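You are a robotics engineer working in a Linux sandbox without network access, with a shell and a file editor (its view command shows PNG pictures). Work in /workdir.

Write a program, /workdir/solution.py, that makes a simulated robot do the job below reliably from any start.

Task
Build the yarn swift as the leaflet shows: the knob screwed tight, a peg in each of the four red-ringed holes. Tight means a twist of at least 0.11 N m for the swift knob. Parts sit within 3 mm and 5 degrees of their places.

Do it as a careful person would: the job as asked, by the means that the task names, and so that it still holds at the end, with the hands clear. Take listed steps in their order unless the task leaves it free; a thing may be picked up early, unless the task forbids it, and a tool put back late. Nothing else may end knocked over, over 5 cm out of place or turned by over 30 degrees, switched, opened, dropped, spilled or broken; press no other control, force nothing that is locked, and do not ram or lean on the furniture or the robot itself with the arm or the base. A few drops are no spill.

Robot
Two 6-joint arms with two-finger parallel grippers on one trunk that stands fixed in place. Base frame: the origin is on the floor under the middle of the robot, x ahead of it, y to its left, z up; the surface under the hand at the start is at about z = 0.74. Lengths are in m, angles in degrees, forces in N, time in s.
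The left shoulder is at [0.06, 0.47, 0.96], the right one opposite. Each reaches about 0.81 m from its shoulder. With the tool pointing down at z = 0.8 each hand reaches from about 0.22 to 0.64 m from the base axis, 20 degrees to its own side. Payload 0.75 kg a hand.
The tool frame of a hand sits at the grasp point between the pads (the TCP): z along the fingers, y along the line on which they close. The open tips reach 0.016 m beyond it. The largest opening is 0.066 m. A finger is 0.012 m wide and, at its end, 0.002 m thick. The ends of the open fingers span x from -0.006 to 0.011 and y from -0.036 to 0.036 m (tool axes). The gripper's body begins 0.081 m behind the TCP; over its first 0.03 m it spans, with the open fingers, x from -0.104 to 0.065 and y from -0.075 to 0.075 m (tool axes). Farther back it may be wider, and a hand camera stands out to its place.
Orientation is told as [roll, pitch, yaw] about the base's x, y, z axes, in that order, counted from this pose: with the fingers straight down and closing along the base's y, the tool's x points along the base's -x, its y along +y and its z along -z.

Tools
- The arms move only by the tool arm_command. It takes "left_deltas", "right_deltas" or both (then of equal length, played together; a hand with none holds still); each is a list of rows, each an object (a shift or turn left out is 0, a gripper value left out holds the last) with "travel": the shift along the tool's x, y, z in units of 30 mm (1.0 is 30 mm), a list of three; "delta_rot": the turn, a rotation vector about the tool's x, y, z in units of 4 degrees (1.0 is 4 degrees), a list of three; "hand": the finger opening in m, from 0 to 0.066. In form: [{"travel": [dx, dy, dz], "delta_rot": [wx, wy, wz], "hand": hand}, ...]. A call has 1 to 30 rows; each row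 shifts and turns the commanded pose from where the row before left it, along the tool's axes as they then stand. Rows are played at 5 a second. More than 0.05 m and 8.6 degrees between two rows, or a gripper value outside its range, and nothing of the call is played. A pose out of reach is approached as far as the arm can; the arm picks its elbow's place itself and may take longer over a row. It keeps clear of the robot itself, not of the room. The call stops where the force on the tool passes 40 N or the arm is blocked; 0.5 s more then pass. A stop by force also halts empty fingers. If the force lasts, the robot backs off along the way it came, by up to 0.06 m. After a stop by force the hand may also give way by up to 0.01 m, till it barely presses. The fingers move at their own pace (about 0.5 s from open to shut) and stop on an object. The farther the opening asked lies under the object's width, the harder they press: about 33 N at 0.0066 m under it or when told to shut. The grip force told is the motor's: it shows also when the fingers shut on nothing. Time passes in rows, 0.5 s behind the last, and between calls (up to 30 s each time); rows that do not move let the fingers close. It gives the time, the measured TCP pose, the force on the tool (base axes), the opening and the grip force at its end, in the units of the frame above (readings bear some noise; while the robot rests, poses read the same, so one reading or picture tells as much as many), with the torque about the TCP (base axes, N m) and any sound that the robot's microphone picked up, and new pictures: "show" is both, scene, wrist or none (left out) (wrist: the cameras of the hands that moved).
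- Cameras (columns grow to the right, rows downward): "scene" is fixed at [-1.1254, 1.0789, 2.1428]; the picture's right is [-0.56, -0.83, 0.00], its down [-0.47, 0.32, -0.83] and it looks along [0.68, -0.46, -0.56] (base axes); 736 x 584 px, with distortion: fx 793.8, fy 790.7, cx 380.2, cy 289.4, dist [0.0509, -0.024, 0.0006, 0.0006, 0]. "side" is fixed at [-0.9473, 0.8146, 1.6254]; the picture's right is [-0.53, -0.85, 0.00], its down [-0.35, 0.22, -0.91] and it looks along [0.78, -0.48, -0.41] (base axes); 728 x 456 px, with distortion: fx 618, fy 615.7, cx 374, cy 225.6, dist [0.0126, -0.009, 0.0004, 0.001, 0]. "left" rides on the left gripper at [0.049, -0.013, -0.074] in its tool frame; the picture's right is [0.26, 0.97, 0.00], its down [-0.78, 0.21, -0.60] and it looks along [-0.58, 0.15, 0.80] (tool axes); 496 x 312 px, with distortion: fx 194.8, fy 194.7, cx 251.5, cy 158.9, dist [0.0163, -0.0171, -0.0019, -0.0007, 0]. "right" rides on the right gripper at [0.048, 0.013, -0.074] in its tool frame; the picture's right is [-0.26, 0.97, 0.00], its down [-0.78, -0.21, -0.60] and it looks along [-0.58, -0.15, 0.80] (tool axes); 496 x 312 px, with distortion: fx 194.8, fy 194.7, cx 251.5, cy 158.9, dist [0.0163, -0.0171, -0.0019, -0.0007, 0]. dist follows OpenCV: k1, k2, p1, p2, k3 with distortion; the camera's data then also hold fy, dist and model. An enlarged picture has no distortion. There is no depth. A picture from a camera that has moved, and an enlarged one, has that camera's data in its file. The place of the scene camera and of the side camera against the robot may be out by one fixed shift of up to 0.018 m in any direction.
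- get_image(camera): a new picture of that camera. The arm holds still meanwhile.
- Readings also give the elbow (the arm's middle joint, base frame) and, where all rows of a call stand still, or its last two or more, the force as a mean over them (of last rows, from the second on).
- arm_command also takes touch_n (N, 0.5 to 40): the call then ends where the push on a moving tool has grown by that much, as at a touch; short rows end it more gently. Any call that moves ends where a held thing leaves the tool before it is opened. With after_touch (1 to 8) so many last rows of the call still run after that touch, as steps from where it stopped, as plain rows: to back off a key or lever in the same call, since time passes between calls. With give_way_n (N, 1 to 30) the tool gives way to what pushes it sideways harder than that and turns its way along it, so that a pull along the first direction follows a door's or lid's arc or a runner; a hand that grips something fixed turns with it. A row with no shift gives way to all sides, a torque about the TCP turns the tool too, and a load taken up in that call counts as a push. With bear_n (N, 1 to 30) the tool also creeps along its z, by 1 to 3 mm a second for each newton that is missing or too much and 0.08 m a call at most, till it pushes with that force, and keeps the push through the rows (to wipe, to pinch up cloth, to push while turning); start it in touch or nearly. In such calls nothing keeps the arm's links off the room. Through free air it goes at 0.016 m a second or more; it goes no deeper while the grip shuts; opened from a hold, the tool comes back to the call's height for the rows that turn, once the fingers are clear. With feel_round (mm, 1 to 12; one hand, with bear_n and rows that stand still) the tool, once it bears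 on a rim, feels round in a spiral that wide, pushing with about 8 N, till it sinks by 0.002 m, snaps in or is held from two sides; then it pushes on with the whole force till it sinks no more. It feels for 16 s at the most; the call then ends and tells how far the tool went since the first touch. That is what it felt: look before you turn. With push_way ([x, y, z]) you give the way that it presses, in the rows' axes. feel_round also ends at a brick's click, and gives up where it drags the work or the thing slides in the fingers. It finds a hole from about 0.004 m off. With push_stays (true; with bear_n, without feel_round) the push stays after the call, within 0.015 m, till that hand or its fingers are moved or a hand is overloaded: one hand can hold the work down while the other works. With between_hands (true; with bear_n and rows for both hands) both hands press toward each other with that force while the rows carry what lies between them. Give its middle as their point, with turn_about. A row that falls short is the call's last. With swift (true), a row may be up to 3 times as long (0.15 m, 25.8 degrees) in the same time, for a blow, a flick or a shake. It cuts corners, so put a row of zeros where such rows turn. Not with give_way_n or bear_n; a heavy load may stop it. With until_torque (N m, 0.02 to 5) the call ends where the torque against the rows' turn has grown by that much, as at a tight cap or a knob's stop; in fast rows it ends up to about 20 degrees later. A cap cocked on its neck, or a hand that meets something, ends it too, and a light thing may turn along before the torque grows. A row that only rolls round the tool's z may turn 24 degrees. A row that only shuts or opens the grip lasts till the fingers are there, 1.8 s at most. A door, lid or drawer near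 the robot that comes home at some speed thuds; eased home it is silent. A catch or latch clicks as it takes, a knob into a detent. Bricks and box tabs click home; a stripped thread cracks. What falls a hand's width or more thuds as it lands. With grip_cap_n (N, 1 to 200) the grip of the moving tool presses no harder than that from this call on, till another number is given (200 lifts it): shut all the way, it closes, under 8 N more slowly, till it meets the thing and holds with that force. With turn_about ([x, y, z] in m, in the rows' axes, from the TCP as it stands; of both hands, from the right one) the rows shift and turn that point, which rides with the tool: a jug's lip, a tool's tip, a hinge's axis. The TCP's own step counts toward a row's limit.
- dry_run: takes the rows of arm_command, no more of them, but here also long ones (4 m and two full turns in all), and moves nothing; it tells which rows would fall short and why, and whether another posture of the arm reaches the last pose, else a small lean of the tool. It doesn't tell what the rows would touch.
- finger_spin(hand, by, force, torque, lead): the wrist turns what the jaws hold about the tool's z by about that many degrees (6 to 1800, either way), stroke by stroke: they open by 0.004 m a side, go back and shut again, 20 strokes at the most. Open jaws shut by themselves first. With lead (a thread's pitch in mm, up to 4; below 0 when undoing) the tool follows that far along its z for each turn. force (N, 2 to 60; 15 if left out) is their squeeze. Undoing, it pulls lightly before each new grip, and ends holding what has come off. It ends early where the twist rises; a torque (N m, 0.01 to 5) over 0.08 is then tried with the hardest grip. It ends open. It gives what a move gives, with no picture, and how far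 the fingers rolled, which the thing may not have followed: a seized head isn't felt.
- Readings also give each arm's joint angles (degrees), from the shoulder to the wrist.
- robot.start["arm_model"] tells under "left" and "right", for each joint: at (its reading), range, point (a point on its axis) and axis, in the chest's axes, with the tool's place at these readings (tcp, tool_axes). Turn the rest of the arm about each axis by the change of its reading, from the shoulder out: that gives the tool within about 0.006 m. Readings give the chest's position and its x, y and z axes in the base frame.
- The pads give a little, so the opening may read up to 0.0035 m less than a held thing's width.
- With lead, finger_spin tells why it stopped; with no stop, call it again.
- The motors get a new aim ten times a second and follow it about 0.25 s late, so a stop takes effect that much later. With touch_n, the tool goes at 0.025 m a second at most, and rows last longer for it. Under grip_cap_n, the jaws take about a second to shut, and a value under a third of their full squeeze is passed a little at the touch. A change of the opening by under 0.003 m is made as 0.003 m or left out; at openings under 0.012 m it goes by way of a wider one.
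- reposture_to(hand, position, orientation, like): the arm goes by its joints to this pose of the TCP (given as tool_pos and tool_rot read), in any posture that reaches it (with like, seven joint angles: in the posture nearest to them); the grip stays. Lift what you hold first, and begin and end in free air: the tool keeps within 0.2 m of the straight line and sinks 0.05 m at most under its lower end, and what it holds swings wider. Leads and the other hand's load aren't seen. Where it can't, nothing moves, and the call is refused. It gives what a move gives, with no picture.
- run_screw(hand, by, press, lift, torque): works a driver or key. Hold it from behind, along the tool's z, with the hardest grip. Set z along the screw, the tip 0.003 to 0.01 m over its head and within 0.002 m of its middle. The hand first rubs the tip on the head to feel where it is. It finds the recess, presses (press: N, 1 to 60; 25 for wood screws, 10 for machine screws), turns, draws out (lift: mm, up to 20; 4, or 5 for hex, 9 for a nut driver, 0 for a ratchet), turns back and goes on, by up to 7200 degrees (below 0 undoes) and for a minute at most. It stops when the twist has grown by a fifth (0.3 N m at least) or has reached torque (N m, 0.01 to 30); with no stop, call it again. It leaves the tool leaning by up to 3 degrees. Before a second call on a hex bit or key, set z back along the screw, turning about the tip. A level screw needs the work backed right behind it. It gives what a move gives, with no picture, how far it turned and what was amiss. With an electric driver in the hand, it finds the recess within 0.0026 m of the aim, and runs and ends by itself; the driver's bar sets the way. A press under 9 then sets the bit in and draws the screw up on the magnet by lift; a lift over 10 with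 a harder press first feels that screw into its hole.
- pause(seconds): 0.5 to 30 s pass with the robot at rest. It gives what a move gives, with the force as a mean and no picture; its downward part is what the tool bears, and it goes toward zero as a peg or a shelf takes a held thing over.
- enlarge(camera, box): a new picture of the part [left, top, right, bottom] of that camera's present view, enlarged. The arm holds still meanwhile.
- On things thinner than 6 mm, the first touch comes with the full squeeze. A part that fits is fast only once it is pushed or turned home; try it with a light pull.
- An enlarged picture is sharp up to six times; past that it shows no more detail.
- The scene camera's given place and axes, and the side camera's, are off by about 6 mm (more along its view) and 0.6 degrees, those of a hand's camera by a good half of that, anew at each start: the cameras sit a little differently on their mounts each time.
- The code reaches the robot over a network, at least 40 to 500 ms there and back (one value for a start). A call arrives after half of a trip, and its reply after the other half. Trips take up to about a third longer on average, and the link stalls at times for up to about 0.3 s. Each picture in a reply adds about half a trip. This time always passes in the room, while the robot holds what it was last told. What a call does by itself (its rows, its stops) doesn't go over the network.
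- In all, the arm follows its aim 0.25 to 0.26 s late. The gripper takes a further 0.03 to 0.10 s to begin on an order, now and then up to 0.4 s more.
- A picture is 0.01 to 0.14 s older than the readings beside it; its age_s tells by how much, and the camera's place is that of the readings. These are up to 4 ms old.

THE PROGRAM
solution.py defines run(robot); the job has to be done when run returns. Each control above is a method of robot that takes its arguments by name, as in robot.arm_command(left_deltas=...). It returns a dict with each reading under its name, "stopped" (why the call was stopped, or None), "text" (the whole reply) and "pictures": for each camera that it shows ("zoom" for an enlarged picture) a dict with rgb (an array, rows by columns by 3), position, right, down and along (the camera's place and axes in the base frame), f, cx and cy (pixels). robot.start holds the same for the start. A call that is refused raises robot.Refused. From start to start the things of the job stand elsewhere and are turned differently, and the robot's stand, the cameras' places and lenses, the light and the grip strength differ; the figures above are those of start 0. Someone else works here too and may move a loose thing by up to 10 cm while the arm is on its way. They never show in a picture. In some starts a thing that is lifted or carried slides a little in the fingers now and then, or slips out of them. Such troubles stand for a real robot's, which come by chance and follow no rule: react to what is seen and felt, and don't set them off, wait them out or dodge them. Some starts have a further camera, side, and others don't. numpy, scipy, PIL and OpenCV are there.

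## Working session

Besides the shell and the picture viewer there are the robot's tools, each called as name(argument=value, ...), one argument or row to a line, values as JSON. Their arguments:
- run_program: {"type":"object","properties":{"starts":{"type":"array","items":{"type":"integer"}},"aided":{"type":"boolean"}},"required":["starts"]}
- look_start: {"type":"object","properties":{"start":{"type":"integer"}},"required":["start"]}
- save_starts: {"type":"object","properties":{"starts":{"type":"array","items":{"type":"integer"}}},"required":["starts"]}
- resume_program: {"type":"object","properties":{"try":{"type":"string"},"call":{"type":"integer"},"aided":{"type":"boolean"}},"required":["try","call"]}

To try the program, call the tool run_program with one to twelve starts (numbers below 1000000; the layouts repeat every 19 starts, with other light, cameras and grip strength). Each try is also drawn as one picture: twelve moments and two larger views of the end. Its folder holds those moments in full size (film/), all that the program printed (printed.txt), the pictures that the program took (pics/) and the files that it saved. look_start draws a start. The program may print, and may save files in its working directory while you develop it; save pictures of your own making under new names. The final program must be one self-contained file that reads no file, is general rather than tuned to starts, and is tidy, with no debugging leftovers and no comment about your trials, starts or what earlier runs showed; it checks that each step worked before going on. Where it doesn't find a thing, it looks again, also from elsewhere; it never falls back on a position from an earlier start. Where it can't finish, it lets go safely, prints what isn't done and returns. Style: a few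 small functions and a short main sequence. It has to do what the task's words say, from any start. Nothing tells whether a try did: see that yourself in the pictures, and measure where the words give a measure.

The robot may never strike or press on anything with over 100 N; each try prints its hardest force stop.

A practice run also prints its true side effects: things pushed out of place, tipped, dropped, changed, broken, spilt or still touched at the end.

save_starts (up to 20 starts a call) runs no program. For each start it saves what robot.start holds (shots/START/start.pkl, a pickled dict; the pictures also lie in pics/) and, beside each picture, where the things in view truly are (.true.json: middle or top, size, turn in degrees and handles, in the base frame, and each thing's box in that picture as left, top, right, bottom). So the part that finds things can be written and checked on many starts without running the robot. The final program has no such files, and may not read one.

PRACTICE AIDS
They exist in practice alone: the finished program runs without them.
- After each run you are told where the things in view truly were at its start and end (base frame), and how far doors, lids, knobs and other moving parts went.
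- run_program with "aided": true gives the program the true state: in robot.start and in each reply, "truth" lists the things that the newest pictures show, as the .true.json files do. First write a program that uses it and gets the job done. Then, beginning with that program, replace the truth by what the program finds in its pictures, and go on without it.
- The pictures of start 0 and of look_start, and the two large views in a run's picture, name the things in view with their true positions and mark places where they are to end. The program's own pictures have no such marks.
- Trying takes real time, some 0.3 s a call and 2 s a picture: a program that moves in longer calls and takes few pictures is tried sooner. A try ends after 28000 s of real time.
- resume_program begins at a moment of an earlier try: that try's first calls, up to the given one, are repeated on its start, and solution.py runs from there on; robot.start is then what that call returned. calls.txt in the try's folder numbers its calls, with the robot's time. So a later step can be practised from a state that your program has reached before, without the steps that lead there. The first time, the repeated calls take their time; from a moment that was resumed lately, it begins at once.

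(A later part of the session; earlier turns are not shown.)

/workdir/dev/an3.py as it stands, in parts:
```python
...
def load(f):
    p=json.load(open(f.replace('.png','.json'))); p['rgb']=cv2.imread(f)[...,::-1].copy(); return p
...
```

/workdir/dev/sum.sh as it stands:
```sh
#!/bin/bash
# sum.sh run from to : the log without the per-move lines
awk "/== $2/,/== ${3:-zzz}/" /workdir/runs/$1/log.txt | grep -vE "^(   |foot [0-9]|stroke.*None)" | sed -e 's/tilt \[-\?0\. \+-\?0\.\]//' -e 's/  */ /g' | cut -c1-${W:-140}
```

run_program(
  starts=[1,3,7,2,4,6,8,9,10,11,12,13],
)

```text
start 1: the program ran to its end; ended at 803 s after 472 calls; force stops 0; side effects: none; picture: runs/026_start1/film.png
truly, at the start (base frame, m): swift foot middle [0.507, 0.117, 0.775], turned -79.0 degrees; bearing collar middle [0.531, -0.304, 0.756], turned -66.0 degrees; pale swift arm middle [0.551, 0.409, 0.754], turned 6.0 degrees; dark swift arm middle [0.545, 0.475, 0.754], turned 6.0 degrees; yarn peg middle [0.392, -0.366, 0.803], turned -86.0 degrees; yarn peg middle [0.452, -0.361, 0.803], turned -86.0 degrees; yarn peg middle [0.511, -0.357, 0.803], turned -86.0 degrees; yarn peg middle [0.571, -0.353, 0.803], turned -86.0 degrees; swift knob middle [0.529, -0.174, 0.751], turned 52.0 degrees; peg tray middle [0.479, -0.324, 0.752], turned -86.0 degrees
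truly, at the end (base frame, m): swift foot middle [0.412, -0.024, 0.775], turned -166.0 degrees; bearing collar middle [0.412, -0.024, 0.772], turned -96.0 degrees; pale swift arm middle [0.412, -0.024, 0.79], turned -134.0 degrees; dark swift arm middle [0.412, -0.024, 0.79], turned 135.0 degrees; yarn peg middle [0.392, -0.366, 0.803], turned -86.0 degrees; yarn peg middle [0.452, -0.361, 0.803], turned -86.0 degrees; yarn peg middle [0.511, -0.357, 0.803], turned -86.0 degrees; yarn peg middle [0.571, -0.353, 0.803], turned -86.0 degrees; swift knob middle [0.412, -0.024, 0.811], turned -62.0 degrees; long tray middle [0.548, 0.442, 0.745], turned -84.0 degrees; peg tray middle [0.479, -0.324, 0.752], turned -86.0 degrees; yellow napkin middle [0.595, 0.738, 0.754], its own corners [[0.655, 0.829, 0.752], [0.606, 0.774, 0.741], [0.524, 0.628, 0.742], [0.568, 0.803, 0.741]], 29% lying open
Not done: knob, peg 1, peg 2, peg 3, peg 4

start 3: the program ran to its end; ended at 960 s after 564 calls; force stops 0; side effects: none; picture: runs/026_start3/film.png
truly, at the start (base frame, m): swift foot middle [0.477, 0.052, 0.775], turned 68.0 degrees; bearing collar middle [0.489, -0.165, 0.75], turned 176.0 degrees; pale swift arm middle [0.533, 0.367, 0.754], turned 1.0 degrees; dark swift arm middle [0.532, 0.433, 0.754], turned 1.0 degrees; yarn peg middle [0.366, -0.358, 0.803], turned -85.0 degrees; yarn peg middle [0.426, -0.353, 0.803], turned -85.0 degrees; yarn peg middle [0.486, -0.348, 0.803], turned -85.0 degrees; yarn peg middle [0.546, -0.343, 0.803], turned -85.0 degrees; swift knob middle [0.463, -0.288, 0.757], turned -100.0 degrees; peg tray middle [0.453, -0.316, 0.752], turned -85.0 degrees
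truly, at the end (base frame, m): swift foot middle [0.427, -0.039, 0.775], turned -68.0 degrees; bearing collar middle [0.427, -0.038, 0.772], turned 94.0 degrees; pale swift arm middle [0.427, -0.038, 0.79], turned -142.0 degrees; dark swift arm middle [0.427, -0.038, 0.79], turned 128.0 degrees; yarn peg middle [0.366, -0.358, 0.803], turned -85.0 degrees; yarn peg middle [0.426, -0.353, 0.803], turned -85.0 degrees; yarn peg middle [0.486, -0.348, 0.803], turned -85.0 degrees; yarn peg middle [0.546, -0.343, 0.803], turned -85.0 degrees; swift knob middle [0.427, -0.039, 0.811], turned -66.0 degrees; peg tray middle [0.453, -0.316, 0.752], turned -85.0 degrees; long tray middle [0.533, 0.4, 0.745], turned -89.0 degrees; yellow napkin middle [0.594, 0.738, 0.754], its own corners [[0.655, 0.829, 0.752], [0.606, 0.774, 0.741], [0.524, 0.629, 0.742], [0.568, 0.803, 0.741]], 29% lying open
Not done: knob, peg 1, peg 2, peg 3, peg 4

start 7: the program ran to its end; ended at 559 s after 287 calls; force stops 1, the hardest at 40 N; side effects: none; picture: runs/026_start7/film.png
truly, at the start (base frame, m): swift foot middle [0.349, 0.111, 0.775], turned -53.0 degrees; bearing collar middle [0.394, -0.277, 0.756], turned -44.0 degrees; pale swift arm middle [0.429, 0.39, 0.754], turned 3.0 degrees; dark swift arm middle [0.425, 0.456, 0.754], turned 3.0 degrees; yarn peg middle [0.289, -0.381, 0.803], turned -84.0 degrees; yarn peg middle [0.349, -0.374, 0.803], turned -84.0 degrees; yarn peg middle [0.409, -0.368, 0.803], turned -84.0 degrees; yarn peg middle [0.468, -0.361, 0.803], turned -84.0 degrees; swift knob middle [0.321, -0.16, 0.751], turned 101.0 degrees; peg tray middle [0.375, -0.336, 0.752], turned -84.0 degrees; long tray middle [0.427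, 0.423, 0.745], turned -87.0 degrees; leaflet middle [0.756, 0.102, 0.873], turned -86.0 degrees
truly, at the end (base frame, m): swift foot middle [0.431, -0.03, 0.775], turned -35.0 degrees; bearing collar middle [0.431, -0.029, 0.772], turned 67.0 degrees; pale swift arm middle [0.429, 0.39, 0.754], turned 3.0 degrees; dark swift arm middle [0.425, 0.456, 0.754], turned 3.0 degrees; yarn peg middle [0.289, -0.381, 0.803], turned -84.0 degrees; yarn peg middle [0.349, -0.374, 0.803], turned -84.0 degrees; yarn peg middle [0.409, -0.368, 0.803], turned -84.0 degrees; yarn peg middle [0.468, -0.361, 0.803], turned -84.0 degrees; swift knob middle [0.321, -0.16, 0.751], turned 101.0 degrees; long tray middle [0.427, 0.423, 0.745], turned -87.0 degrees; peg tray middle [0.375, -0.336, 0.752], turned -84.0 degrees; yellow napkin middle [0.495, 0.738, 0.754], its own corners [[0.555, 0.829, 0.752], [0.506, 0.774, 0.741], [0.424, 0.628, 0.742], [0.468, 0.803, 0.741]], 29% lying open
Trouble: the right arm cannot reach [ 0.43 -0.02  0.83].
Trouble: the right arm cannot reach [ 0.43 -0.03  0.79].
Trouble: the right arm cannot reach [ 0.44 -0.02  0.84].
Trouble: the right arm cannot reach [ 0.44 -0.02  0.84].
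Trouble: the right arm cannot reach [ 0.44 -0.02  0.84].
Trouble: the right arm stopped in row 19 (right hand): the force on the tool passed its limit at 40 N (the readings are from after the stop); the commanded pose is now the measured one.
Not done: collar, pale arm, dark arm, joint, knob, peg 1, peg 2, peg 3, peg 4

start 2: the program ran to its end; ended at 542 s after 285 calls; force stops 0; side effects: none; picture: runs/026_start2/film.png
truly, at the start (base frame, m): swift foot middle [0.507, 0.005, 0.775], turned -70.0 degrees; bearing collar middle [0.513, -0.29, 0.75], turned 127.0 degrees; pale swift arm middle [0.589, 0.271, 0.754], turned -5.0 degrees; dark swift arm middle [0.595, 0.336, 0.754], turned -5.0 degrees; yarn peg middle [0.437, -0.479, 0.803], turned -82.0 degrees; yarn peg middle [0.496, -0.47, 0.803], turned -82.0 degrees; yarn peg middle [0.556, -0.461, 0.803], turned -82.0 degrees; yarn peg middle [0.615, -0.453, 0.803], turned -82.0 degrees; swift knob middle [0.446, -0.288, 0.751], turned -78.0 degrees; peg tray middle [0.521, -0.431, 0.752], turned -82.0 degrees; long tray middle [0.592, 0.303, 0.745], turned -95.0 degrees
truly, at the end (base frame, m): swift foot middle [0.424, -0.027, 0.775], turned -36.0 degrees; bearing collar middle [0.424, -0.027, 0.772], turned 156.0 degrees; pale swift arm middle [0.424, -0.027, 0.79], turned -10.0 degrees; dark swift arm middle [0.595, 0.336, 0.754], turned -5.0 degrees; yarn peg middle [0.437, -0.479, 0.803], turned -82.0 degrees; yarn peg middle [0.496, -0.47, 0.803], turned -82.0 degrees; yarn peg middle [0.556, -0.461, 0.803], turned -82.0 degrees; yarn peg middle [0.615, -0.453, 0.803], turned -82.0 degrees; swift knob middle [0.446, -0.288, 0.751], turned -78.0 degrees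; pink napkin middle [0.455, 0.681, 0.76], its own corners [[0.452, 0.669, 0.74], [0.441, 0.627, 0.741], [0.515, 0.624, 0.741], [0.478, 0.756, 0.741]], 20% lying open; peg tray middle [0.521, -0.431, 0.752], turned -82.0 degrees; yellow napkin middle [0.645, 0.638, 0.754], its own corners [[0.705, 0.728, 0.752], [0.656, 0.674, 0.741], [0.574, 0.528, 0.742], [0.618, 0.703, 0.741]], 29% lying open
Trouble: dropped on purpose.
Not done: pale arm, dark arm, joint, knob, peg 1, peg 2, peg 3, peg 4

start 4: the program ran to its end; ended at 499 s after 290 calls; force stops 0; side effects: none; picture: runs/026_start4/film.png
truly, at the start (base frame, m): swift foot middle [0.53, 0.079, 0.775], turned 148.0 degrees; bearing collar middle [0.58, -0.159, 0.75], turned 157.0 degrees; pale swift arm middle [0.595, 0.382, 0.754], turned -1.0 degrees; dark swift arm middle [0.596, 0.448, 0.754], turned -1.0 degrees; yarn peg middle [0.425, -0.327, 0.803], turned -91.0 degrees; yarn peg middle [0.485, -0.329, 0.803], turned -91.0 degrees; yarn peg middle [0.545, -0.33, 0.803], turned -91.0 degrees; yarn peg middle [0.605, -0.331, 0.803], turned -91.0 degrees; swift knob middle [0.559, -0.239, 0.757], turned 164.0 degrees; peg tray middle [0.516, -0.294, 0.752], turned -91.0 degrees
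truly, at the end (base frame, m): swift foot middle [0.422, -0.03, 0.775], turned 145.0 degrees; bearing collar middle [0.422, -0.03, 0.772], turned 177.0 degrees; pale swift arm middle [0.422, -0.03, 0.79], turned -11.0 degrees; dark swift arm middle [0.596, 0.448, 0.754], turned -1.0 degrees; yarn peg middle [0.425, -0.327, 0.803], turned -91.0 degrees; yarn peg middle [0.485, -0.329, 0.803], turned -91.0 degrees; yarn peg middle [0.545, -0.33, 0.803], turned -91.0 degrees; yarn peg middle [0.605, -0.331, 0.803], turned -91.0 degrees; swift knob middle [0.559, -0.239, 0.757], turned 164.0 degrees; pink napkin middle [0.455, 0.781, 0.76], its own corners [[0.452, 0.769, 0.74], [0.441, 0.727, 0.741], [0.515, 0.724, 0.741], [0.478, 0.856, 0.741]], 20% lying open; long tray middle [0.596, 0.415, 0.745], turned -91.0 degrees; peg tray middle [0.516, -0.294, 0.752], turned -91.0 degrees
Trouble: dropped on purpose.
Not done: pale arm, dark arm, joint, knob, peg 1, peg 2, peg 3, peg 4

start 6: the program ran to its end; ended at 553 s after 334 calls; force stops 0; side effects: none; picture: runs/026_start6/film.png
truly, at the start (base frame, m): swift foot middle [0.515, 0.048, 0.775], turned -54.0 degrees; bearing collar middle [0.515, -0.204, 0.75], turned 86.0 degrees; pale swift arm middle [0.582, 0.36, 0.754], turned -6.0 degrees; dark swift arm middle [0.588, 0.426, 0.754], turned -6.0 degrees; yarn peg middle [0.441, -0.391, 0.803], turned -84.0 degrees; yarn peg middle [0.5, -0.385, 0.803], turned -84.0 degrees; yarn peg middle [0.56, -0.378, 0.803], turned -84.0 degrees; yarn peg middle [0.62, -0.371, 0.803], turned -84.0 degrees; swift knob middle [0.484, -0.289, 0.757], turned 35.0 degrees; peg tray middle [0.526, -0.346, 0.752], turned -84.0 degrees
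truly, at the end (base frame, m): swift foot middle [0.426, -0.028, 0.775], turned -34.0 degrees; bearing collar middle [0.426, -0.028, 0.772], turned 107.0 degrees; pale swift arm middle [0.426, -0.028, 0.79], turned -10.0 degrees; dark swift arm middle [0.426, -0.028, 0.798], turned -101.0 degrees; yarn peg middle [0.441, -0.391, 0.803], turned -84.0 degrees; yarn peg middle [0.5, -0.385, 0.803], turned -84.0 degrees; yarn peg middle [0.56, -0.378, 0.803], turned -84.0 degrees; yarn peg middle [0.62, -0.371, 0.803], turned -84.0 degrees; swift knob middle [0.484, -0.289, 0.757], turned 35.0 degrees; pink napkin middle [0.455, 0.731, 0.76], its own corners [[0.452, 0.719, 0.74], [0.441, 0.678, 0.741], [0.515, 0.674, 0.741], [0.478, 0.806, 0.741]], 20% lying open; peg tray middle [0.526, -0.346, 0.752], turned -84.0 degrees; long tray middle [0.585, 0.393, 0.745], turned -96.0 degrees
Trouble: dropped on purpose.
Not done: dark arm, joint, knob, peg 1, peg 2, peg 3, peg 4

start 8: the program ran to its end; ended at 547 s after 341 calls; force stops 0; side effects: none; picture: runs/026_start8/film.png
truly, at the start (base frame, m): swift foot middle [0.383, 0.044, 0.775], turned -79.0 degrees; bearing collar middle [0.432, -0.414, 0.756], turned -145.0 degrees; pale swift arm middle [0.495, 0.274, 0.754], turned 0.0 degrees; dark swift arm middle [0.495, 0.34, 0.754], turned 0.0 degrees; yarn peg middle [0.339, -0.483, 0.803], turned -84.0 degrees; yarn peg middle [0.399, -0.477, 0.803], turned -84.0 degrees; yarn peg middle [0.458, -0.472, 0.803], turned -84.0 degrees; yarn peg middle [0.518, -0.466, 0.803], turned -84.0 degrees; swift knob middle [0.475, -0.304, 0.751], turned -76.0 degrees; peg tray middle [0.425, -0.44, 0.752], turned -84.0 degrees; long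 tray middle [0.495, 0.307, 0.745], turned -90.0 degrees
truly, at the end (base frame, m): swift foot middle [0.42, -0.03, 0.775], turned -36.0 degrees; bearing collar middle [0.42, -0.03, 0.772], turned -14.0 degrees; pale swift arm middle [0.42, -0.03, 0.79], turned -11.0 degrees; dark swift arm middle [0.42, -0.03, 0.79], turned -101.0 degrees; yarn peg middle [0.339, -0.483, 0.803], turned -84.0 degrees; yarn peg middle [0.399, -0.477, 0.803], turned -84.0 degrees; yarn peg middle [0.458, -0.472, 0.803], turned -84.0 degrees; yarn peg middle [0.518, -0.466, 0.803], turned -84.0 degrees; swift knob middle [0.475, -0.304, 0.751], turned -76.0 degrees; pink napkin middle [0.355, 0.681, 0.76], its own corners [[0.352, 0.669, 0.74], [0.341, 0.628, 0.741], [0.415, 0.624, 0.741], [0.378, 0.756, 0.741]], 20% lying open; peg tray middle [0.425, -0.44, 0.752], turned -84.0 degrees; yellow napkin middle [0.544, 0.638, 0.754], its own corners [[0.605, 0.729, 0.752], [0.556, 0.674, 0.741], [0.474, 0.529, 0.742], [0.518, 0.703, 0.741]], 29% lying open; long tray middle [0.495, 0.307, 0.745], turned -90.0 degrees
Trouble: dropped on purpose.
Not done: dark arm, joint, knob, peg 1, peg 2, peg 3, peg 4

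start 9: the program ran to its end; ended at 788 s after 428 calls; force stops 0; side effects: none; picture: runs/026_start9/film.png
truly, at the start (base frame, m): swift foot middle [0.532, -0.033, 0.775], turned -83.0 degrees; bearing collar middle [0.476, -0.287, 0.75], turned 37.0 degrees; pale swift arm middle [0.582, 0.282, 0.754], turned 10.0 degrees; dark swift arm middle [0.57, 0.347, 0.754], turned 10.0 degrees; yarn peg middle [0.414, -0.436, 0.803], turned -88.0 degrees; yarn peg middle [0.474, -0.434, 0.803], turned -88.0 degrees; yarn peg middle [0.534, -0.432, 0.803], turned -88.0 degrees; yarn peg middle [0.594, -0.43, 0.803], turned -88.0 degrees; swift knob middle [0.572, -0.262, 0.751], turned 175.0 degrees; peg tray middle [0.503, -0.398, 0.752], turned -88.0 degrees; long tray middle [0.576, 0.315, 0.745], turned -80.0 degrees
truly, at the end (base frame, m): swift foot middle [0.429, -0.034, 0.775], turned -122.0 degrees; bearing collar middle [0.429, -0.033, 0.772], turned 4.0 degrees; pale swift arm middle [0.429, -0.034, 0.79], turned -12.0 degrees; dark swift arm middle [0.429, -0.034, 0.79], turned -102.0 degrees; yarn peg middle [0.414, -0.436, 0.803], turned -88.0 degrees; yarn peg middle [0.474, -0.434, 0.803], turned -88.0 degrees; yarn peg middle [0.534, -0.432, 0.803], turned -88.0 degrees; yarn peg middle [0.594, -0.43, 0.803], turned -88.0 degrees; swift knob middle [0.572, -0.262, 0.751], turned 175.0 degrees; pink napkin middle [0.455, 0.681, 0.76], its own corners [[0.452, 0.669, 0.74], [0.441, 0.627, 0.741], [0.515, 0.624, 0.741], [0.478, 0.756, 0.741]], 20% lying open; peg tray middle [0.503, -0.398, 0.752], turned -88.0 degrees; yellow napkin middle [0.645, 0.638, 0.754], its own corners [[0.705, 0.728, 0.752], [0.656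, 0.674, 0.741], [0.574, 0.528, 0.742], [0.618, 0.703, 0.741]], 29% lying open; long tray middle [0.576, 0.315, 0.745], turned -80.0 degrees
Trouble: the left arm stopped in row 5 (left hand): the held thing left the tool; the commanded pose is now the measured one.
Trouble: dropped on purpose.
Not done: dark arm, joint, knob, peg 1, peg 2, peg 3, peg 4

start 10: the program ran to its end; ended at 327 s after 192 calls; force stops 0; side effects: none; picture: runs/026_start10/film.png
truly, at the start (base frame, m): swift foot middle [0.383, 0.112, 0.775], turned 100.0 degrees; bearing collar middle [0.331, -0.275, 0.756], turned 14.0 degrees; pale swift arm middle [0.434, 0.374, 0.754], turned -8.0 degrees; dark swift arm middle [0.443, 0.439, 0.754], turned -8.0 degrees; yarn peg middle [0.274, -0.366, 0.803], turned -96.0 degrees; yarn peg middle [0.334, -0.371, 0.803], turned -96.0 degrees; yarn peg middle [0.394, -0.377, 0.803], turned -96.0 degrees; yarn peg middle [0.454, -0.383, 0.803], turned -96.0 degrees; swift knob middle [0.341, -0.184, 0.751], turned 42.0 degrees; peg tray middle [0.367, -0.34, 0.752], turned -96.0 degrees; long tray middle [0.438, 0.406, 0.745], turned -98.0 degrees
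truly, at the end (base frame, m): swift foot middle [0.425, -0.03, 0.775], turned 145.0 degrees; bearing collar middle [0.425, -0.03, 0.772], turned 5.0 degrees; pale swift arm middle [0.434, 0.374, 0.754], turned -8.0 degrees; dark swift arm middle [0.443, 0.439, 0.754], turned -8.0 degrees; yarn peg middle [0.274, -0.365, 0.803], turned -96.0 degrees; yarn peg middle [0.334, -0.371, 0.803], turned -96.0 degrees; yarn peg middle [0.394, -0.377, 0.803], turned -96.0 degrees; yarn peg middle [0.454, -0.383, 0.803], turned -96.0 degrees; swift knob middle [0.341, -0.184, 0.751], turned 42.0 degrees; peg tray middle [0.367, -0.339, 0.752], turned -96.0 degrees; long tray middle [0.438, 0.406, 0.745], turned -98.0 degrees; pink napkin middle [0.305, 0.781, 0.76], its own corners [[0.302, 0.769, 0.74], [0.291, 0.728, 0.741], [0.365, 0.724, 0.741], [0.328, 0.856, 0.741]], 20% lying open; yellow napkin middle [0.495, 0.738, 0.754], its own corners [[0.555, 0.829, 0.752], [0.506, 0.774, 0.741], [0.424, 0.628, 0.742], [0.468, 0.803, 0.741]], 29% lying open
Trouble: dropped on purpose.
Not done: collar, pale arm, dark arm, joint, knob, peg 1, peg 2, peg 3, peg 4

start 11: the program ran to its end; ended at 872 s after 518 calls; force stops 0; side effects: none; picture: runs/026_start11/film.png
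truly, at the start (base frame, m): swift foot middle [0.439, 0.066, 0.775], turned 76.0 degrees; bearing collar middle [0.335, -0.347, 0.756], turned -47.0 degrees; pale swift arm middle [0.48, 0.311, 0.754], turned 1.0 degrees; dark swift arm middle [0.478, 0.377, 0.754], turned 1.0 degrees; yarn peg middle [0.316, -0.403, 0.803], turned -99.0 degrees; yarn peg middle [0.375, -0.413, 0.803], turned -99.0 degrees; yarn peg middle [0.434, -0.423, 0.803], turned -99.0 degrees; yarn peg middle [0.494, -0.433, 0.803], turned -99.0 degrees; swift knob middle [0.324, -0.211, 0.751], turned 174.0 degrees; peg tray middle [0.411, -0.383, 0.752], turned -99.0 degrees
truly, at the end (base frame, m): swift foot middle [0.418, -0.033, 0.775], turned 55.0 degrees; bearing collar middle [0.417, -0.033, 0.772], turned 133.0 degrees; pale swift arm middle [0.418, -0.033, 0.79], turned 25.0 degrees; dark swift arm middle [0.418, -0.033, 0.79], turned -67.0 degrees; yarn peg middle [0.316, -0.403, 0.803], turned -99.0 degrees; yarn peg middle [0.375, -0.413, 0.803], turned -99.0 degrees; yarn peg middle [0.434, -0.423, 0.803], turned -99.0 degrees; yarn peg middle [0.494, -0.433, 0.803], turned -99.0 degrees; swift knob middle [0.371, -0.125, 0.773], turned 177.0 degrees; pink napkin middle [0.355, 0.731, 0.76], its own corners [[0.352, 0.719, 0.74], [0.341, 0.678, 0.741], [0.415, 0.674, 0.741], [0.378, 0.806, 0.741]], 20% lying open; peg tray middle [0.411, -0.383, 0.752], turned -99.0 degrees; yellow napkin middle [0.545, 0.688, 0.754], its own corners [[0.605, 0.779, 0.752], [0.556, 0.724, 0.741], [0.474, 0.578, 0.742], [0.518, 0.753, 0.741]], 29% lying open; long tray middle [0.479, 0.344, 0.745], turned -89.0 degrees
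Trouble: dropped on purpose.
Trouble: the hand cannot get at the part.
Trouble: the hand cannot get at the part.
Trouble: the hand cannot get at the part.
Trouble: the hand cannot get at the part.
Trouble: the hand cannot get at the part.
Not done: knob, peg 1, peg 2, peg 3, peg 4

start 12: the program ran to its end; ended at 985 s after 591 calls; force stops 0; side effects: none; picture: runs/026_start12/film.png
truly, at the start (base frame, m): swift foot middle [0.424, -0.012, 0.775], turned -54.0 degrees; bearing collar middle [0.415, -0.248, 0.75], turned -120.0 degrees; pale swift arm middle [0.484, 0.352, 0.754], turned 6.0 degrees; dark swift arm middle [0.478, 0.418, 0.754], turned 6.0 degrees; yarn peg middle [0.32, -0.425, 0.803], turned -94.0 degrees; yarn peg middle [0.379, -0.429, 0.803], turned -94.0 degrees; yarn peg middle [0.439, -0.433, 0.803], turned -94.0 degrees; yarn peg middle [0.499, -0.437, 0.803], turned -94.0 degrees; swift knob middle [0.325, -0.346, 0.757], turned -66.0 degrees; peg tray middle [0.412, -0.396, 0.752], turned -94.0 degrees
truly, at the end (base frame, m): swift foot middle [0.424, -0.032, 0.775], turned -46.0 degrees; bearing collar middle [0.424, -0.031, 0.772], turned -129.0 degrees; pale swift arm middle [0.424, -0.031, 0.79], turned -48.0 degrees; dark swift arm middle [0.424, -0.031, 0.79], turned -138.0 degrees; yarn peg middle [0.315, -0.318, 0.799], turned -105.0 degrees; yarn peg middle [0.312, -0.131, 0.837], turned -102.0 degrees; yarn peg middle [0.439, -0.432, 0.803], turned -95.0 degrees; yarn peg middle [0.498, -0.437, 0.803], turned -95.0 degrees; swift knob middle [0.424, -0.032, 0.811], turned -65.0 degrees; pink napkin middle [0.355, 0.731, 0.76], its own corners [[0.352, 0.719, 0.74], [0.341, 0.678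, 0.741], [0.415, 0.674, 0.741], [0.378, 0.806, 0.741]], 20% lying open; peg tray middle [0.412, -0.395, 0.752], turned -95.0 degrees; long tray middle [0.481, 0.385, 0.745], turned -84.0 degrees; yellow napkin middle [0.545, 0.688, 0.754], its own corners [[0.605, 0.779, 0.752], [0.556, 0.724, 0.741], [0.474, 0.578, 0.742], [0.518, 0.753, 0.741]], 29% lying open
Trouble: dropped on purpose.
Not done: peg 1, peg 2, peg 3, peg 4

start 13: the program ran to its end; ended at 1119 s after 617 calls; force stops 0; side effects: none; picture: runs/026_start13/film.png
truly, at the start (base frame, m): swift foot middle [0.387, 0.078, 0.775], turned 104.0 degrees; bearing collar middle [0.29, -0.231, 0.75], turned 61.0 degrees; pale swift arm middle [0.445, 0.336, 0.754], turned 4.0 degrees; dark swift arm middle [0.441, 0.402, 0.754], turned 4.0 degrees; yarn peg middle [0.287, -0.44, 0.803], turned -84.0 degrees; yarn peg middle [0.347, -0.433, 0.803], turned -84.0 degrees; yarn peg middle [0.406, -0.427, 0.803], turned -84.0 degrees; yarn peg middle [0.466, -0.421, 0.803], turned -84.0 degrees; swift knob middle [0.39, -0.223, 0.751], turned 71.0 degrees; peg tray middle [0.373, -0.395, 0.752], turned -84.0 degrees; long tray middle [0.443, 0.369, 0.745], turned -86.0 degrees
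truly, at the end (base frame, m): swift foot middle [0.419, -0.025, 0.775], turned 125.0 degrees; bearing collar middle [0.419, -0.026, 0.772], turned 32.0 degrees; pale swift arm middle [0.419, -0.025, 0.79], turned -54.0 degrees; dark swift arm middle [0.419, -0.025, 0.79], turned -144.0 degrees; yarn peg middle [0.55, -0.258, 0.748], turned -27.0 degrees; yarn peg middle [0.298, -0.113, 0.837], turned -111.0 degrees; yarn peg middle [0.409, -0.427, 0.803], turned -84.0 degrees; yarn peg middle [0.469, -0.421, 0.803], turned -84.0 degrees; swift knob middle [0.419, -0.025, 0.811], turned 64.0 degrees; peg tray middle [0.375, -0.396, 0.752], turned -84.0 degrees; pink napkin middle [0.305, 0.731, 0.76], its own corners [[0.302, 0.719, 0.74], [0.291, 0.678, 0.741], [0.365, 0.674, 0.741], [0.328, 0.806, 0.741]], 20% lying open; long tray middle [0.443, 0.369, 0.745], turned -86.0 degrees; yellow napkin middle [0.494, 0.688, 0.754], its own corners [[0.555, 0.779, 0.752], [0.506, 0.724, 0.741], [0.424, 0.579, 0.742], [0.468, 0.753, 0.741]], 29% lying open
Trouble: dropped on purpose.
Not done: peg 1, peg 2, peg 3, peg 4
```

```bash
cd /workdir; W=150 dev/sum.sh 026_start7 "collar" | head -30; grep -B6 -m1 "TROUBLE" runs/026_start7/log.txt | cut -c1-200;  grep -B3 "force on the tool" runs/026_start7/log.txt | cut -c1-200; echo; W=150 dev/sum.sh 026_start9 "dark arm"; echo;  W=150 dev/sum.sh 026_start11 "knob" | head -24
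```

```text
== collar 102.5 2.1 93
CAL right [425.1 -26. 740. ] yaw 55.8 [ 0.42 0.16 -0.29 -1.22 -1.79 -0.41] [-0. 1.3 -1.8] 13.5 8
tray 0.61 [ 382.3 -336.9 739.7] yaw 6.3 
find collar 0.94 [ 401. -275. 744.] yaw -0.0 
lying collar 0.83 [ 401.2 -277.2 747.3] yaw 0.0 
grip [ 401.2 -277.2 768.8] yaw -75.6 tilt [-10.1 39.2] 1.7
lying collar 0.91 [ 403.3 -278.1 746.1] yaw -75.6 tilt [ 0. -0.]
held collar 0.88 [-0.11 0.65 -0.56] [0.12 0.01 0.01] [14.8 0.7 15.2]
held collar 0.48 [-0.06 0.06 -0.32] [-0.22 -0.01 -0.01] [15. 0.7 15.4]
foot at 0.7 0.79 [426.7 -24.2 740.2] yaw 56.0 [1.6 1.8 0.2]
TROUBLE the right arm cannot reach [ 0.43 -0.02 0.83] 261.6
CAL right [424.9 -26.3 740. ] yaw 55.7 [ 0.42 0. -0.05 -1.23 -1.89 -0.31] [ 0.1 0.8 -1.6] 12.0 8
tray 0.63 [ 381.6 -336.9 739.7] yaw 6.2 
find collar 0.91 [ 401. -272. 744.] yaw -0.0 
lying collar 0.81 [ 400.5 -277. 746.7] yaw -0.0 
grip [ 400.5 -277. 768.2] yaw -75.5 tilt [-10.2 39.2] 1.3
lying collar 0.94 [ 402.9 -278.1 746. ] yaw -75.5 tilt [ 0. -0.]
held collar 0.88 [-0.01 0.67 -0.42] [0.17 0.01 0.01] [15.9 0.7 15.1]
held collar 0.72 [ 0.18 0.18 -0. ] [ 0.05 -0. -0.01] [15.7 0.9 15.2]
foot at 0.77 0.79 [426.3 -24.3 740.2] yaw 55.8 [1.4 2. 0.2]
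TROUBLE the right arm cannot reach [ 0.43 -0.03 0.79] 500.8
TROUBLE the right arm cannot reach [ 0.44 -0.02 0.84] 507.9
TROUBLE the right arm cannot reach [ 0.44 -0.02 0.84] 513.8
TROUBLE the right arm cannot reach [ 0.44 -0.02 0.84] 519.6
TROUBLE the right arm stopped in row 19 (right hand): the force on the tool passed its limit at 40 N (the readings are from after the stop); the comma
END 576
   r 1 254.2 at [426.7 -26.2 825.6] yaw 50.5 tilt [-25.7 -31.3] lag [-2.8 -2.  -9.4] [ -0.   -0.8  -0.3 -10.6   0.1  10.7] F [2.5, 2.1, 1.0] open 0.0332  
   r 1 255.7 at [426.6 -27.1 824.6] yaw 50.0 tilt [-25.7 -31.1] lag [ -3.4  -4.1 -10.3] [ 0.  -0.6 -0.7 -4.9  0.1  4.6] F [-2.9, -2.4, 0.4] open 0.0332  
   r 1 257.1 at [427.3 -26.7 824.4] yaw 50.3 tilt [-25.8 -31. ] lag [-3.1 -5.3 -8.5] [ 0.1 -0.3 -0.8 -0.6 -0.3  0.5] F [-4.4, -5.2, 1.6] open 0.0332  
   r 1 258.5 at [426.7 -25.7 821.6] yaw 50.5 tilt [-25.7 -31. ] lag [-3.6 -5.5 -9.4] [ 0.  -0.3 -0.7  4.  -0.5 -3.9] F [-2.3, -3.1, 1.8] open 0.0332  
   r 1 260.2 at [426.5 -22.7 821.4] yaw 50.7 tilt [-25.9 -31.5] lag [-4.1 -3.1 -7.6] [-0.1 -0.3 -0.7  8.8 -0.1 -8.6] F [-2.3, -3.0, 1.5] open 0.0332  
   r 1 261.6 at [426.2 -22.3 821.2] yaw 50.6 tilt [-25.8 -31.5] lag [-4.4 -2.8 -5.8] [ -0.2  -0.1  -0.7  17.1  -0.3 -17.2] F [-5.3, -5.5, 6.0] open 0.0332  
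TROUBLE the right arm cannot reach [ 0.43 -0.02  0.83] 261.6
foot 0.1 0.11 [423.8   7.3 709.6] yaw 48.4 tilt [-6.6 -2.1]
   r 13 540.8 at [438.4 -52.  800.8] yaw 26.4 tilt [-10.7 -35.5] lag [  56.7  -24.  -128.3] [ 13.6  -8.  -22.4 -63.5  39.  126.3] F [5.0, 3.7, -3.5] open 0.066  
foot 0.23 0.65 [430.5 -30.1 742.4] yaw 53.8 tilt [ 0.1 -0.1]
TROUBLE the right arm stopped in row 19 (right hand): the force on the tool passed its limit at 40 N (the readings are from after the stop); the commanded pose is now the measured one 546.0

== dark arm 479.7 279.1 498
lying pale arm 0.84 [423.6 -31.9 782.1] yaw -11.1 tilt [ 0. -0.]
foot at 0.92 0.92 [423.9 -31.7 740. ] yaw -121.6 [ 0.8 -0.8 0. ]
find dark arm 0.77 [570. 345.7 744. ] yaw 10.0 
lying dark arm 0.92 [566.2 347.1 747.8] yaw 10.1 
lying dark arm 0.9 [565.8 347. 748. ] yaw 10.1 tilt [-0.1 -0. ]
held dark arm 0.79 [-1.01 0.77 -0.14] [-0. 0.06 -0.02] [-18.9 0.8 25.1]
DROPPED [410.5 38.5 889.9] yaw -65.1 tilt [-3.3 9. ] _elbow: [0.0189, -0.4559, 1.2628]
left joints allow a turn about the tool's z of: [160.0, -190.0]
chest position: [0.0, -0.0001, 0.9601]
chest axes: [[1.0, 0.0, 0.0], [0.0, 1.0, 0.0], [0.0, 0.0, 1.0]]
TROUBLE dropped on purpose 558.0
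lying pale arm 0.56 [423.9 -32.5 782.1] yaw -11.5 
foot at 0.81 0.81 [424.1 -31.8 740. ] yaw -121.7 tilt [ 0. -0.] [ 0.2 -0.1 0. ]
find dark arm 0.35 [401.2 93.3 744. ] yaw -40.0 
find dark arm 0.39 [567.6 373.7 744. ] yaw 10.0 
find dark arm 0.45 [379.4 113.9 744. ] yaw -40.0 
find dark arm 0.22 [436.4 73.6 744. ] yaw -36.5 
find dark arm 0.54 [467.3 50.3 744. ] yaw -35.5 
lying dark arm 0.52 [447.5 69.7 757.7] yaw -33.8 
lying dark arm 0.58 [459.8 61.5 759.7] yaw -33.3 tilt [ 0.1 -0. ]
held dark arm 0.44 [-0.14 0.11 0.78] [ 0. -1.16 0.08] [-17.4 0.1 24.5]
held dark arm 0.49 [-0.32 0.04 -0.74] [-0. -0.57 0.12] [-16.8 0.2 25.1]
foot at 0.71 0.58 [424. -31.4 740. ] yaw -121.7 [-0.1 0.4 0. ]
held dark arm 0.37 [-0.24 0.31 -0.49] [-0. 0.3 -0.09] [-16.5 0.5 25.5]
SEAT dark arm nudge 0 left 12.9 off [-1.72 2.79] F 6.6
held dark arm 0.41 [-0.13 0.26 -0.36] [-0. 0.36 -0.14] [-16.3 0.7 25.8]
foot at 0.63 0.66 [424.2 -32. 740. ] yaw -121.7 [ 0.2 -0.6 0. ]
held dark arm 0.78 [10.27 -0.02 8.28] [ -0.01 -13.86 -0.06] [-28.4 0.7 20.8]
SEAT dark arm nudge -0.0015 left 11.4 off [5.7 3.55] F 10.2
END 898

== knob 452.4 514.0 539
lying swift 0.68 [416.8 -33.6 781.7] yaw -12.1 tilt [-0. 0.1]
foot at 0.03 0.47 [416.7 -34.2 740. ] yaw -36.5 [-0.1 -0.6 0. ]
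find knob 0.68 [ 324. -210. 744.] yaw -0.0 
find knob 0.82 [ 321. -211. 744.] yaw -0.0 
lying knob 0.89 [ 322.2 -211.5 741.1] yaw -0.0 
lying swift 0.59 [419.9 -32.2 781.6] yaw 14.6 tilt [0.1 0.2]
foot at 0.01 0.59 [417.4 -33.9 740. ] yaw 53.6 [-2.5 -1.7 0. ]
tray 0.55 [ 406.7 -381.8 740.2] yaw -10.4 tilt [ 0. -0.]
tray 0.34 [ 404.6 -382.6 740. ] yaw -10.4 
tray 0.83 [ 408.4 -381.5 740.3] yaw -10.4 tilt [ 0. -0.]
grip [ 322.2 -211.5 763.6] yaw 44.6 6.0
lying knob 0.76 [ 322.5 -210.1 739.4] yaw 44.6 
held knob 0.67 [ 1.03 -0.46 -0.72] [-0.03 -0. 0. ] [ 1.2 -0.5 22.8]
DROPPED [391.3 -79. 903.6] yaw 48.4 tilt [0.2 0. ] .2009, -0.3001, 1.1709]
right joints allow a turn about the tool's z of: [170.0, -170.0]
chest position: [0.0, 0.0001, 0.96]
chest axes: [[1.0, 0.0, 0.0], [0.0, 1.0, 0.0], [0.0, 0.0, 1.0]]
heard: thud
TROUBLE dropped on purpose 630.3
lying swift 0.57 [414. -33.2 781.7] yaw 14.4 tilt [-0.1 -0.1]
foot at 0.0 0.62 [417. -33.8 740. ] yaw 53.6 [ 3. -0.6 0. ]
find knob 0.89 [ 372. -130. 744.] yaw -0.0 
lying knob 0.67 [ 375.7 -122.5 746.6] yaw -0.0 
```

```bash
cd /workdir; awk '/== pale arm/,/== dark arm/' runs/026_start9/log.txt | grep -B5 -A3 "TROUBLE" | cut -c1-190;  W=150 dev/sum.sh 026_start9 "pale arm" "dark arm"; echo; grep -B12 -m1 "SEAT collar" runs/026_start3/log.txt | cut -c1-170; python3 - <<'E'
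import pickle,numpy as np
for r in ('026_start3','026_start1','026_start7'):
    R=pickle.load(open(f'/workdir/runs/{r}/rec.pkl','rb'))
    print(r,{t:round(min(np.degrees(x['q'][4]) for x in R if x['tag']==t),1) for t in dict.fromkeys(x['tag'] for x in R)})
R=pickle.load(open(f'/workdir/runs/025_start65/rec.pkl','rb'))
print({t:round(min(np.degrees(x['q'][4]) for x in R if x['tag']==t),1) for t in dict.fromkeys(x['tag'] for x in R)})
E
```

```text
   l 1 333.4 at [558.7 280.4 765.3] yaw 10.5 tilt [-16.5  -3.1] lag [-3.7  2.1 -7.4] [ 0.  -0.5 -0.5  0.2  0.3 -0.2] F [-3.2, 1.3, 2.6] open 0.041  
   l 0 334.8 at [558.7 279.9 765.1] yaw 10.5 tilt [-16.5  -3. ] lag [-3.8  1.7 -7.5] [ 0.  -0.6 -0.5 -0.   0.3 -0.2] F [-6.5, 3.7, 2.0] open 0.0275  
   l 1 336.1 at [559.1 279.9 766. ] yaw 10.6 tilt [-16.3  -3.1] lag [ -9.5   4.4 -22.3] [ 0.  -2.1 -0.4 -0.1 -0.3  0. ] F [-1.6, 1.0, -4.3] open 0.0275  
   l 6 338.5 at [558.7 279.  799. ] yaw 10.4 tilt [-16.4  -2.8] lag [ -9.9   3.5 -24.3] [-0.  -2.  -1.2 -0.2  0.5  0.2] F [2.7, -2.0, -5.2] open 0.0275  
held pale arm 0.89 [-0.4   0.52 -1.13] [-0.   -0.25  0.02] [-10.8   0.5  21.7]
TROUBLE the left arm stopped in row 5 (left hand): the held thing left the tool; the commanded pose is now the measured one 341.5
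   l 0 342.8 at [469.2 279.  814.2] yaw 5.2 tilt [-16.5  -1.8] lag [ 0.7 -0.8  0.1] [-0.1 -0.  -0.   0.2  0.4 -0.2] F [1.8, -0.8, -0.9] open 0.015  
   l 1 344.2 at [473.3 276.9 822.6] yaw 5.4 tilt [-17.5  -1.3] lag [-3.5  2.  -8.8] [-0.  -0.9 -0.3  0.1  0.  -0.3] F [0.9, 0.5, -4.8] open 0.015  
   l 9 347.1 at [473.9 276.3 871.9] yaw 5.2 tilt [-17.7  -1.1] lag [-2.9  1.4 -9.4] [-0.  -0.9 -0.6  0.1  0.4 -0.1] F [1.2, -0.9, -3.0] open 0.015  
== pale arm 100.2 274.4 269
foot at 0.94 0.94 [423.5 -30.9 740. ] yaw -121.7 tilt [ 0. -0.] [0.8 0.4 0. ]
find pale arm 0.88 [580.9 280.3 744. ] yaw 10.0 
lying pale arm 0.93 [576.2 281.8 748.4] yaw 10.1 tilt [0.1 0. ]
lying pale arm 0.93 [575.8 281.4 748.6] yaw 10.1 
held pale arm 0.89 [-0.4 0.52 -1.13] [-0. -0.25 0.02] [-10.8 0.5 21.7]
TROUBLE the left arm stopped in row 5 (left hand): the held thing left the tool; the commanded pose is now the measured one 341.5
foot at 0.93 0.93 [423.7 -30.9 740. ] yaw -121.7 tilt [ 0. -0.] [0.2 0. 0. ]
find pale arm 0.76 [538. 280.4 744. ] yaw 8.0 
lying pale arm 0.9 [534.4 284.1 749.7] yaw 7.5 tilt [0.2 0. ]
lying pale arm 0.92 [533.4 284. 750.4] yaw 7.5 tilt [0.3 0.1]
held pale arm 0.89 [-0.96 0.66 -0.53] [-0. 0.53 -0.07] [-10.2 0.7 22.3]
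held pale arm 0.85 [ 0.25 -0.01 -0.24] [-0. -0.01 -0.02] [-10.3 0.7 22.6]
foot at 0.86 0.77 [423.1 -30.9 739.9] yaw -121.8 [-0.6 0. -0.1]
held pale arm 0.8 [-0.01 -0.03 0.1 ] [0. 0.07 0.02] [-10.4 0.6 22.5]
SEAT pale arm nudge 0 left 0.5 off [-0.53 -0.56] F 3.2
== dark arm 479.7 279.1 498

   r 1 242.6 at [430.6 -34.  802.3] yaw 50.7 tilt [-22.8 -27.1] lag [-5.  -1.2 -6.5] [-0.3 -0.3 -0.5  0.2  0.  -0.2] F [-0.3, 0.8, 2.9] open 0.0349  
   r 1 243.8 at [430.4 -34.3 799.9] yaw 50.7 tilt [-22.7 -27.1] lag [-5.2 -1.5 -6.9] [-0.3 -0.4 -0.5  0.1 -0.1 -0.2] F [-0.9, -0.4, 1.9] open 0.0349  
   r 1 245.2 at [430.3 -34.  798.2] yaw 50.8 tilt [-22.8 -27.1] lag [-5.2 -1.3 -6.6] [-0.3 -0.3 -0.6  0.1  0.  -0.2] F [-0.3, -0.6, 1.7] open 0.0349  
   r 1 246.4 at [430.4 -34.  795.6] yaw 50.8 tilt [-22.6 -27.1] lag [-5.2 -1.2 -7.2] [-0.3 -0.4 -0.5 -0.6 -0.1  0.5] F [-1.6, 0.4, 1.5] open 0.0349  
   r 1 247.6 at [429.9 -34.4 793.4] yaw 50.8 tilt [-22.6 -27. ] lag [-5.7 -1.6 -7.4] [-0.3 -0.4 -0.6  0.  -0.1 -0.1] F [-1.5, -1.6, 1.5] open 0.0349  
   r 1 248.8 at [430.  -34.3 792.4] yaw 50.8 tilt [-22.6 -27. ] lag [-5.6 -1.5 -6.4] [-0.3 -0.3 -0.5  0.  -0.3 -0.1] F [-0.9, -2.1, 2.0] open 0.0349  
   r 1 250.1 at [430.  -34.6 788.9] yaw 50.7 tilt [-22.6 -26.9] lag [-5.6 -1.8 -7.9] [-0.3 -0.5 -0.5  0.2 -0.2 -0.4] F [-2.1, -1.5, 2.7] open 0.0349  
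   r 1 251.3 at [430.  -34.7 787.1] yaw 50.7 tilt [-22.6 -27. ] lag [-5.5 -1.9 -7.7] [-0.3 -0.4 -0.5  0.1 -0.2 -0.3] F [-2.5, -1.9, 2.9] open 0.0349  
   r 1 252.5 at [430.3 -34.6 785.7] yaw 50.8 tilt [-22.6 -27.1] lag [-5.2 -1.8 -7.1] [-0.2 -0.4 -0.5 -1.  -0.2  1. ] F [-1.9, -1.4, 2.1] open 0.0349  
   r 1 253.8 at [430.3 -34.6 783.7] yaw 50.8 tilt [-22.6 -27.1] lag [-5.3 -1.8 -7.1] [-0.2 -0.4 -0.5 -1.1 -0.2  1.1] F [-1.1, -1.9, 2.0] open 0.0349  
   r 1 255.0 at [430.7 -34.1 782.5] yaw 50.8 tilt [-22.7 -27.2] lag [-4.9 -1.3 -6.3] [-0.2 -0.3 -0.5 -1.2 -0.1  1.1] F [-0.8, -0.4, 1.0] open 0.0349  
held collar 0.81 [-0.48 -0.04  0.22] [-0. -0.  0.] [13.   0.1 15.3]
SEAT collar nudge 0 left 0.5 off [-0.2  -0.39] F 1.0
026_start3 {'foot': np.float64(22.9), 'collar': np.float64(9.2), 'pale arm': np.float64(24.4), 'dark arm': np.float64(20.7), 'joint': np.float64(58.4), 'knob': np.float64(15.0)}
026_start1 {'foot': np.float64(21.7), 'collar': np.float64(20.3), 'pale arm': np.float64(23.3), 'dark arm': np.float64(21.7), 'joint': np.float64(77.6), 'knob': np.float64(16.4)}
026_start7 {'foot': np.float64(13.1), 'collar': np.float64(-2.3)}
{'foot': np.float64(17.4), 'collar': np.float64(26.4), 'pale arm': np.float64(27.0), 'dark arm': np.float64(20.8), 'joint': np.float64(80.9), 'knob': np.float64(51.2), 'peg 1': np.float64(34.0), 'peg 2': np.float64(35.2), 'peg 3': np.float64(36.8), 'peg 4': np.float64(36.0)}
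```

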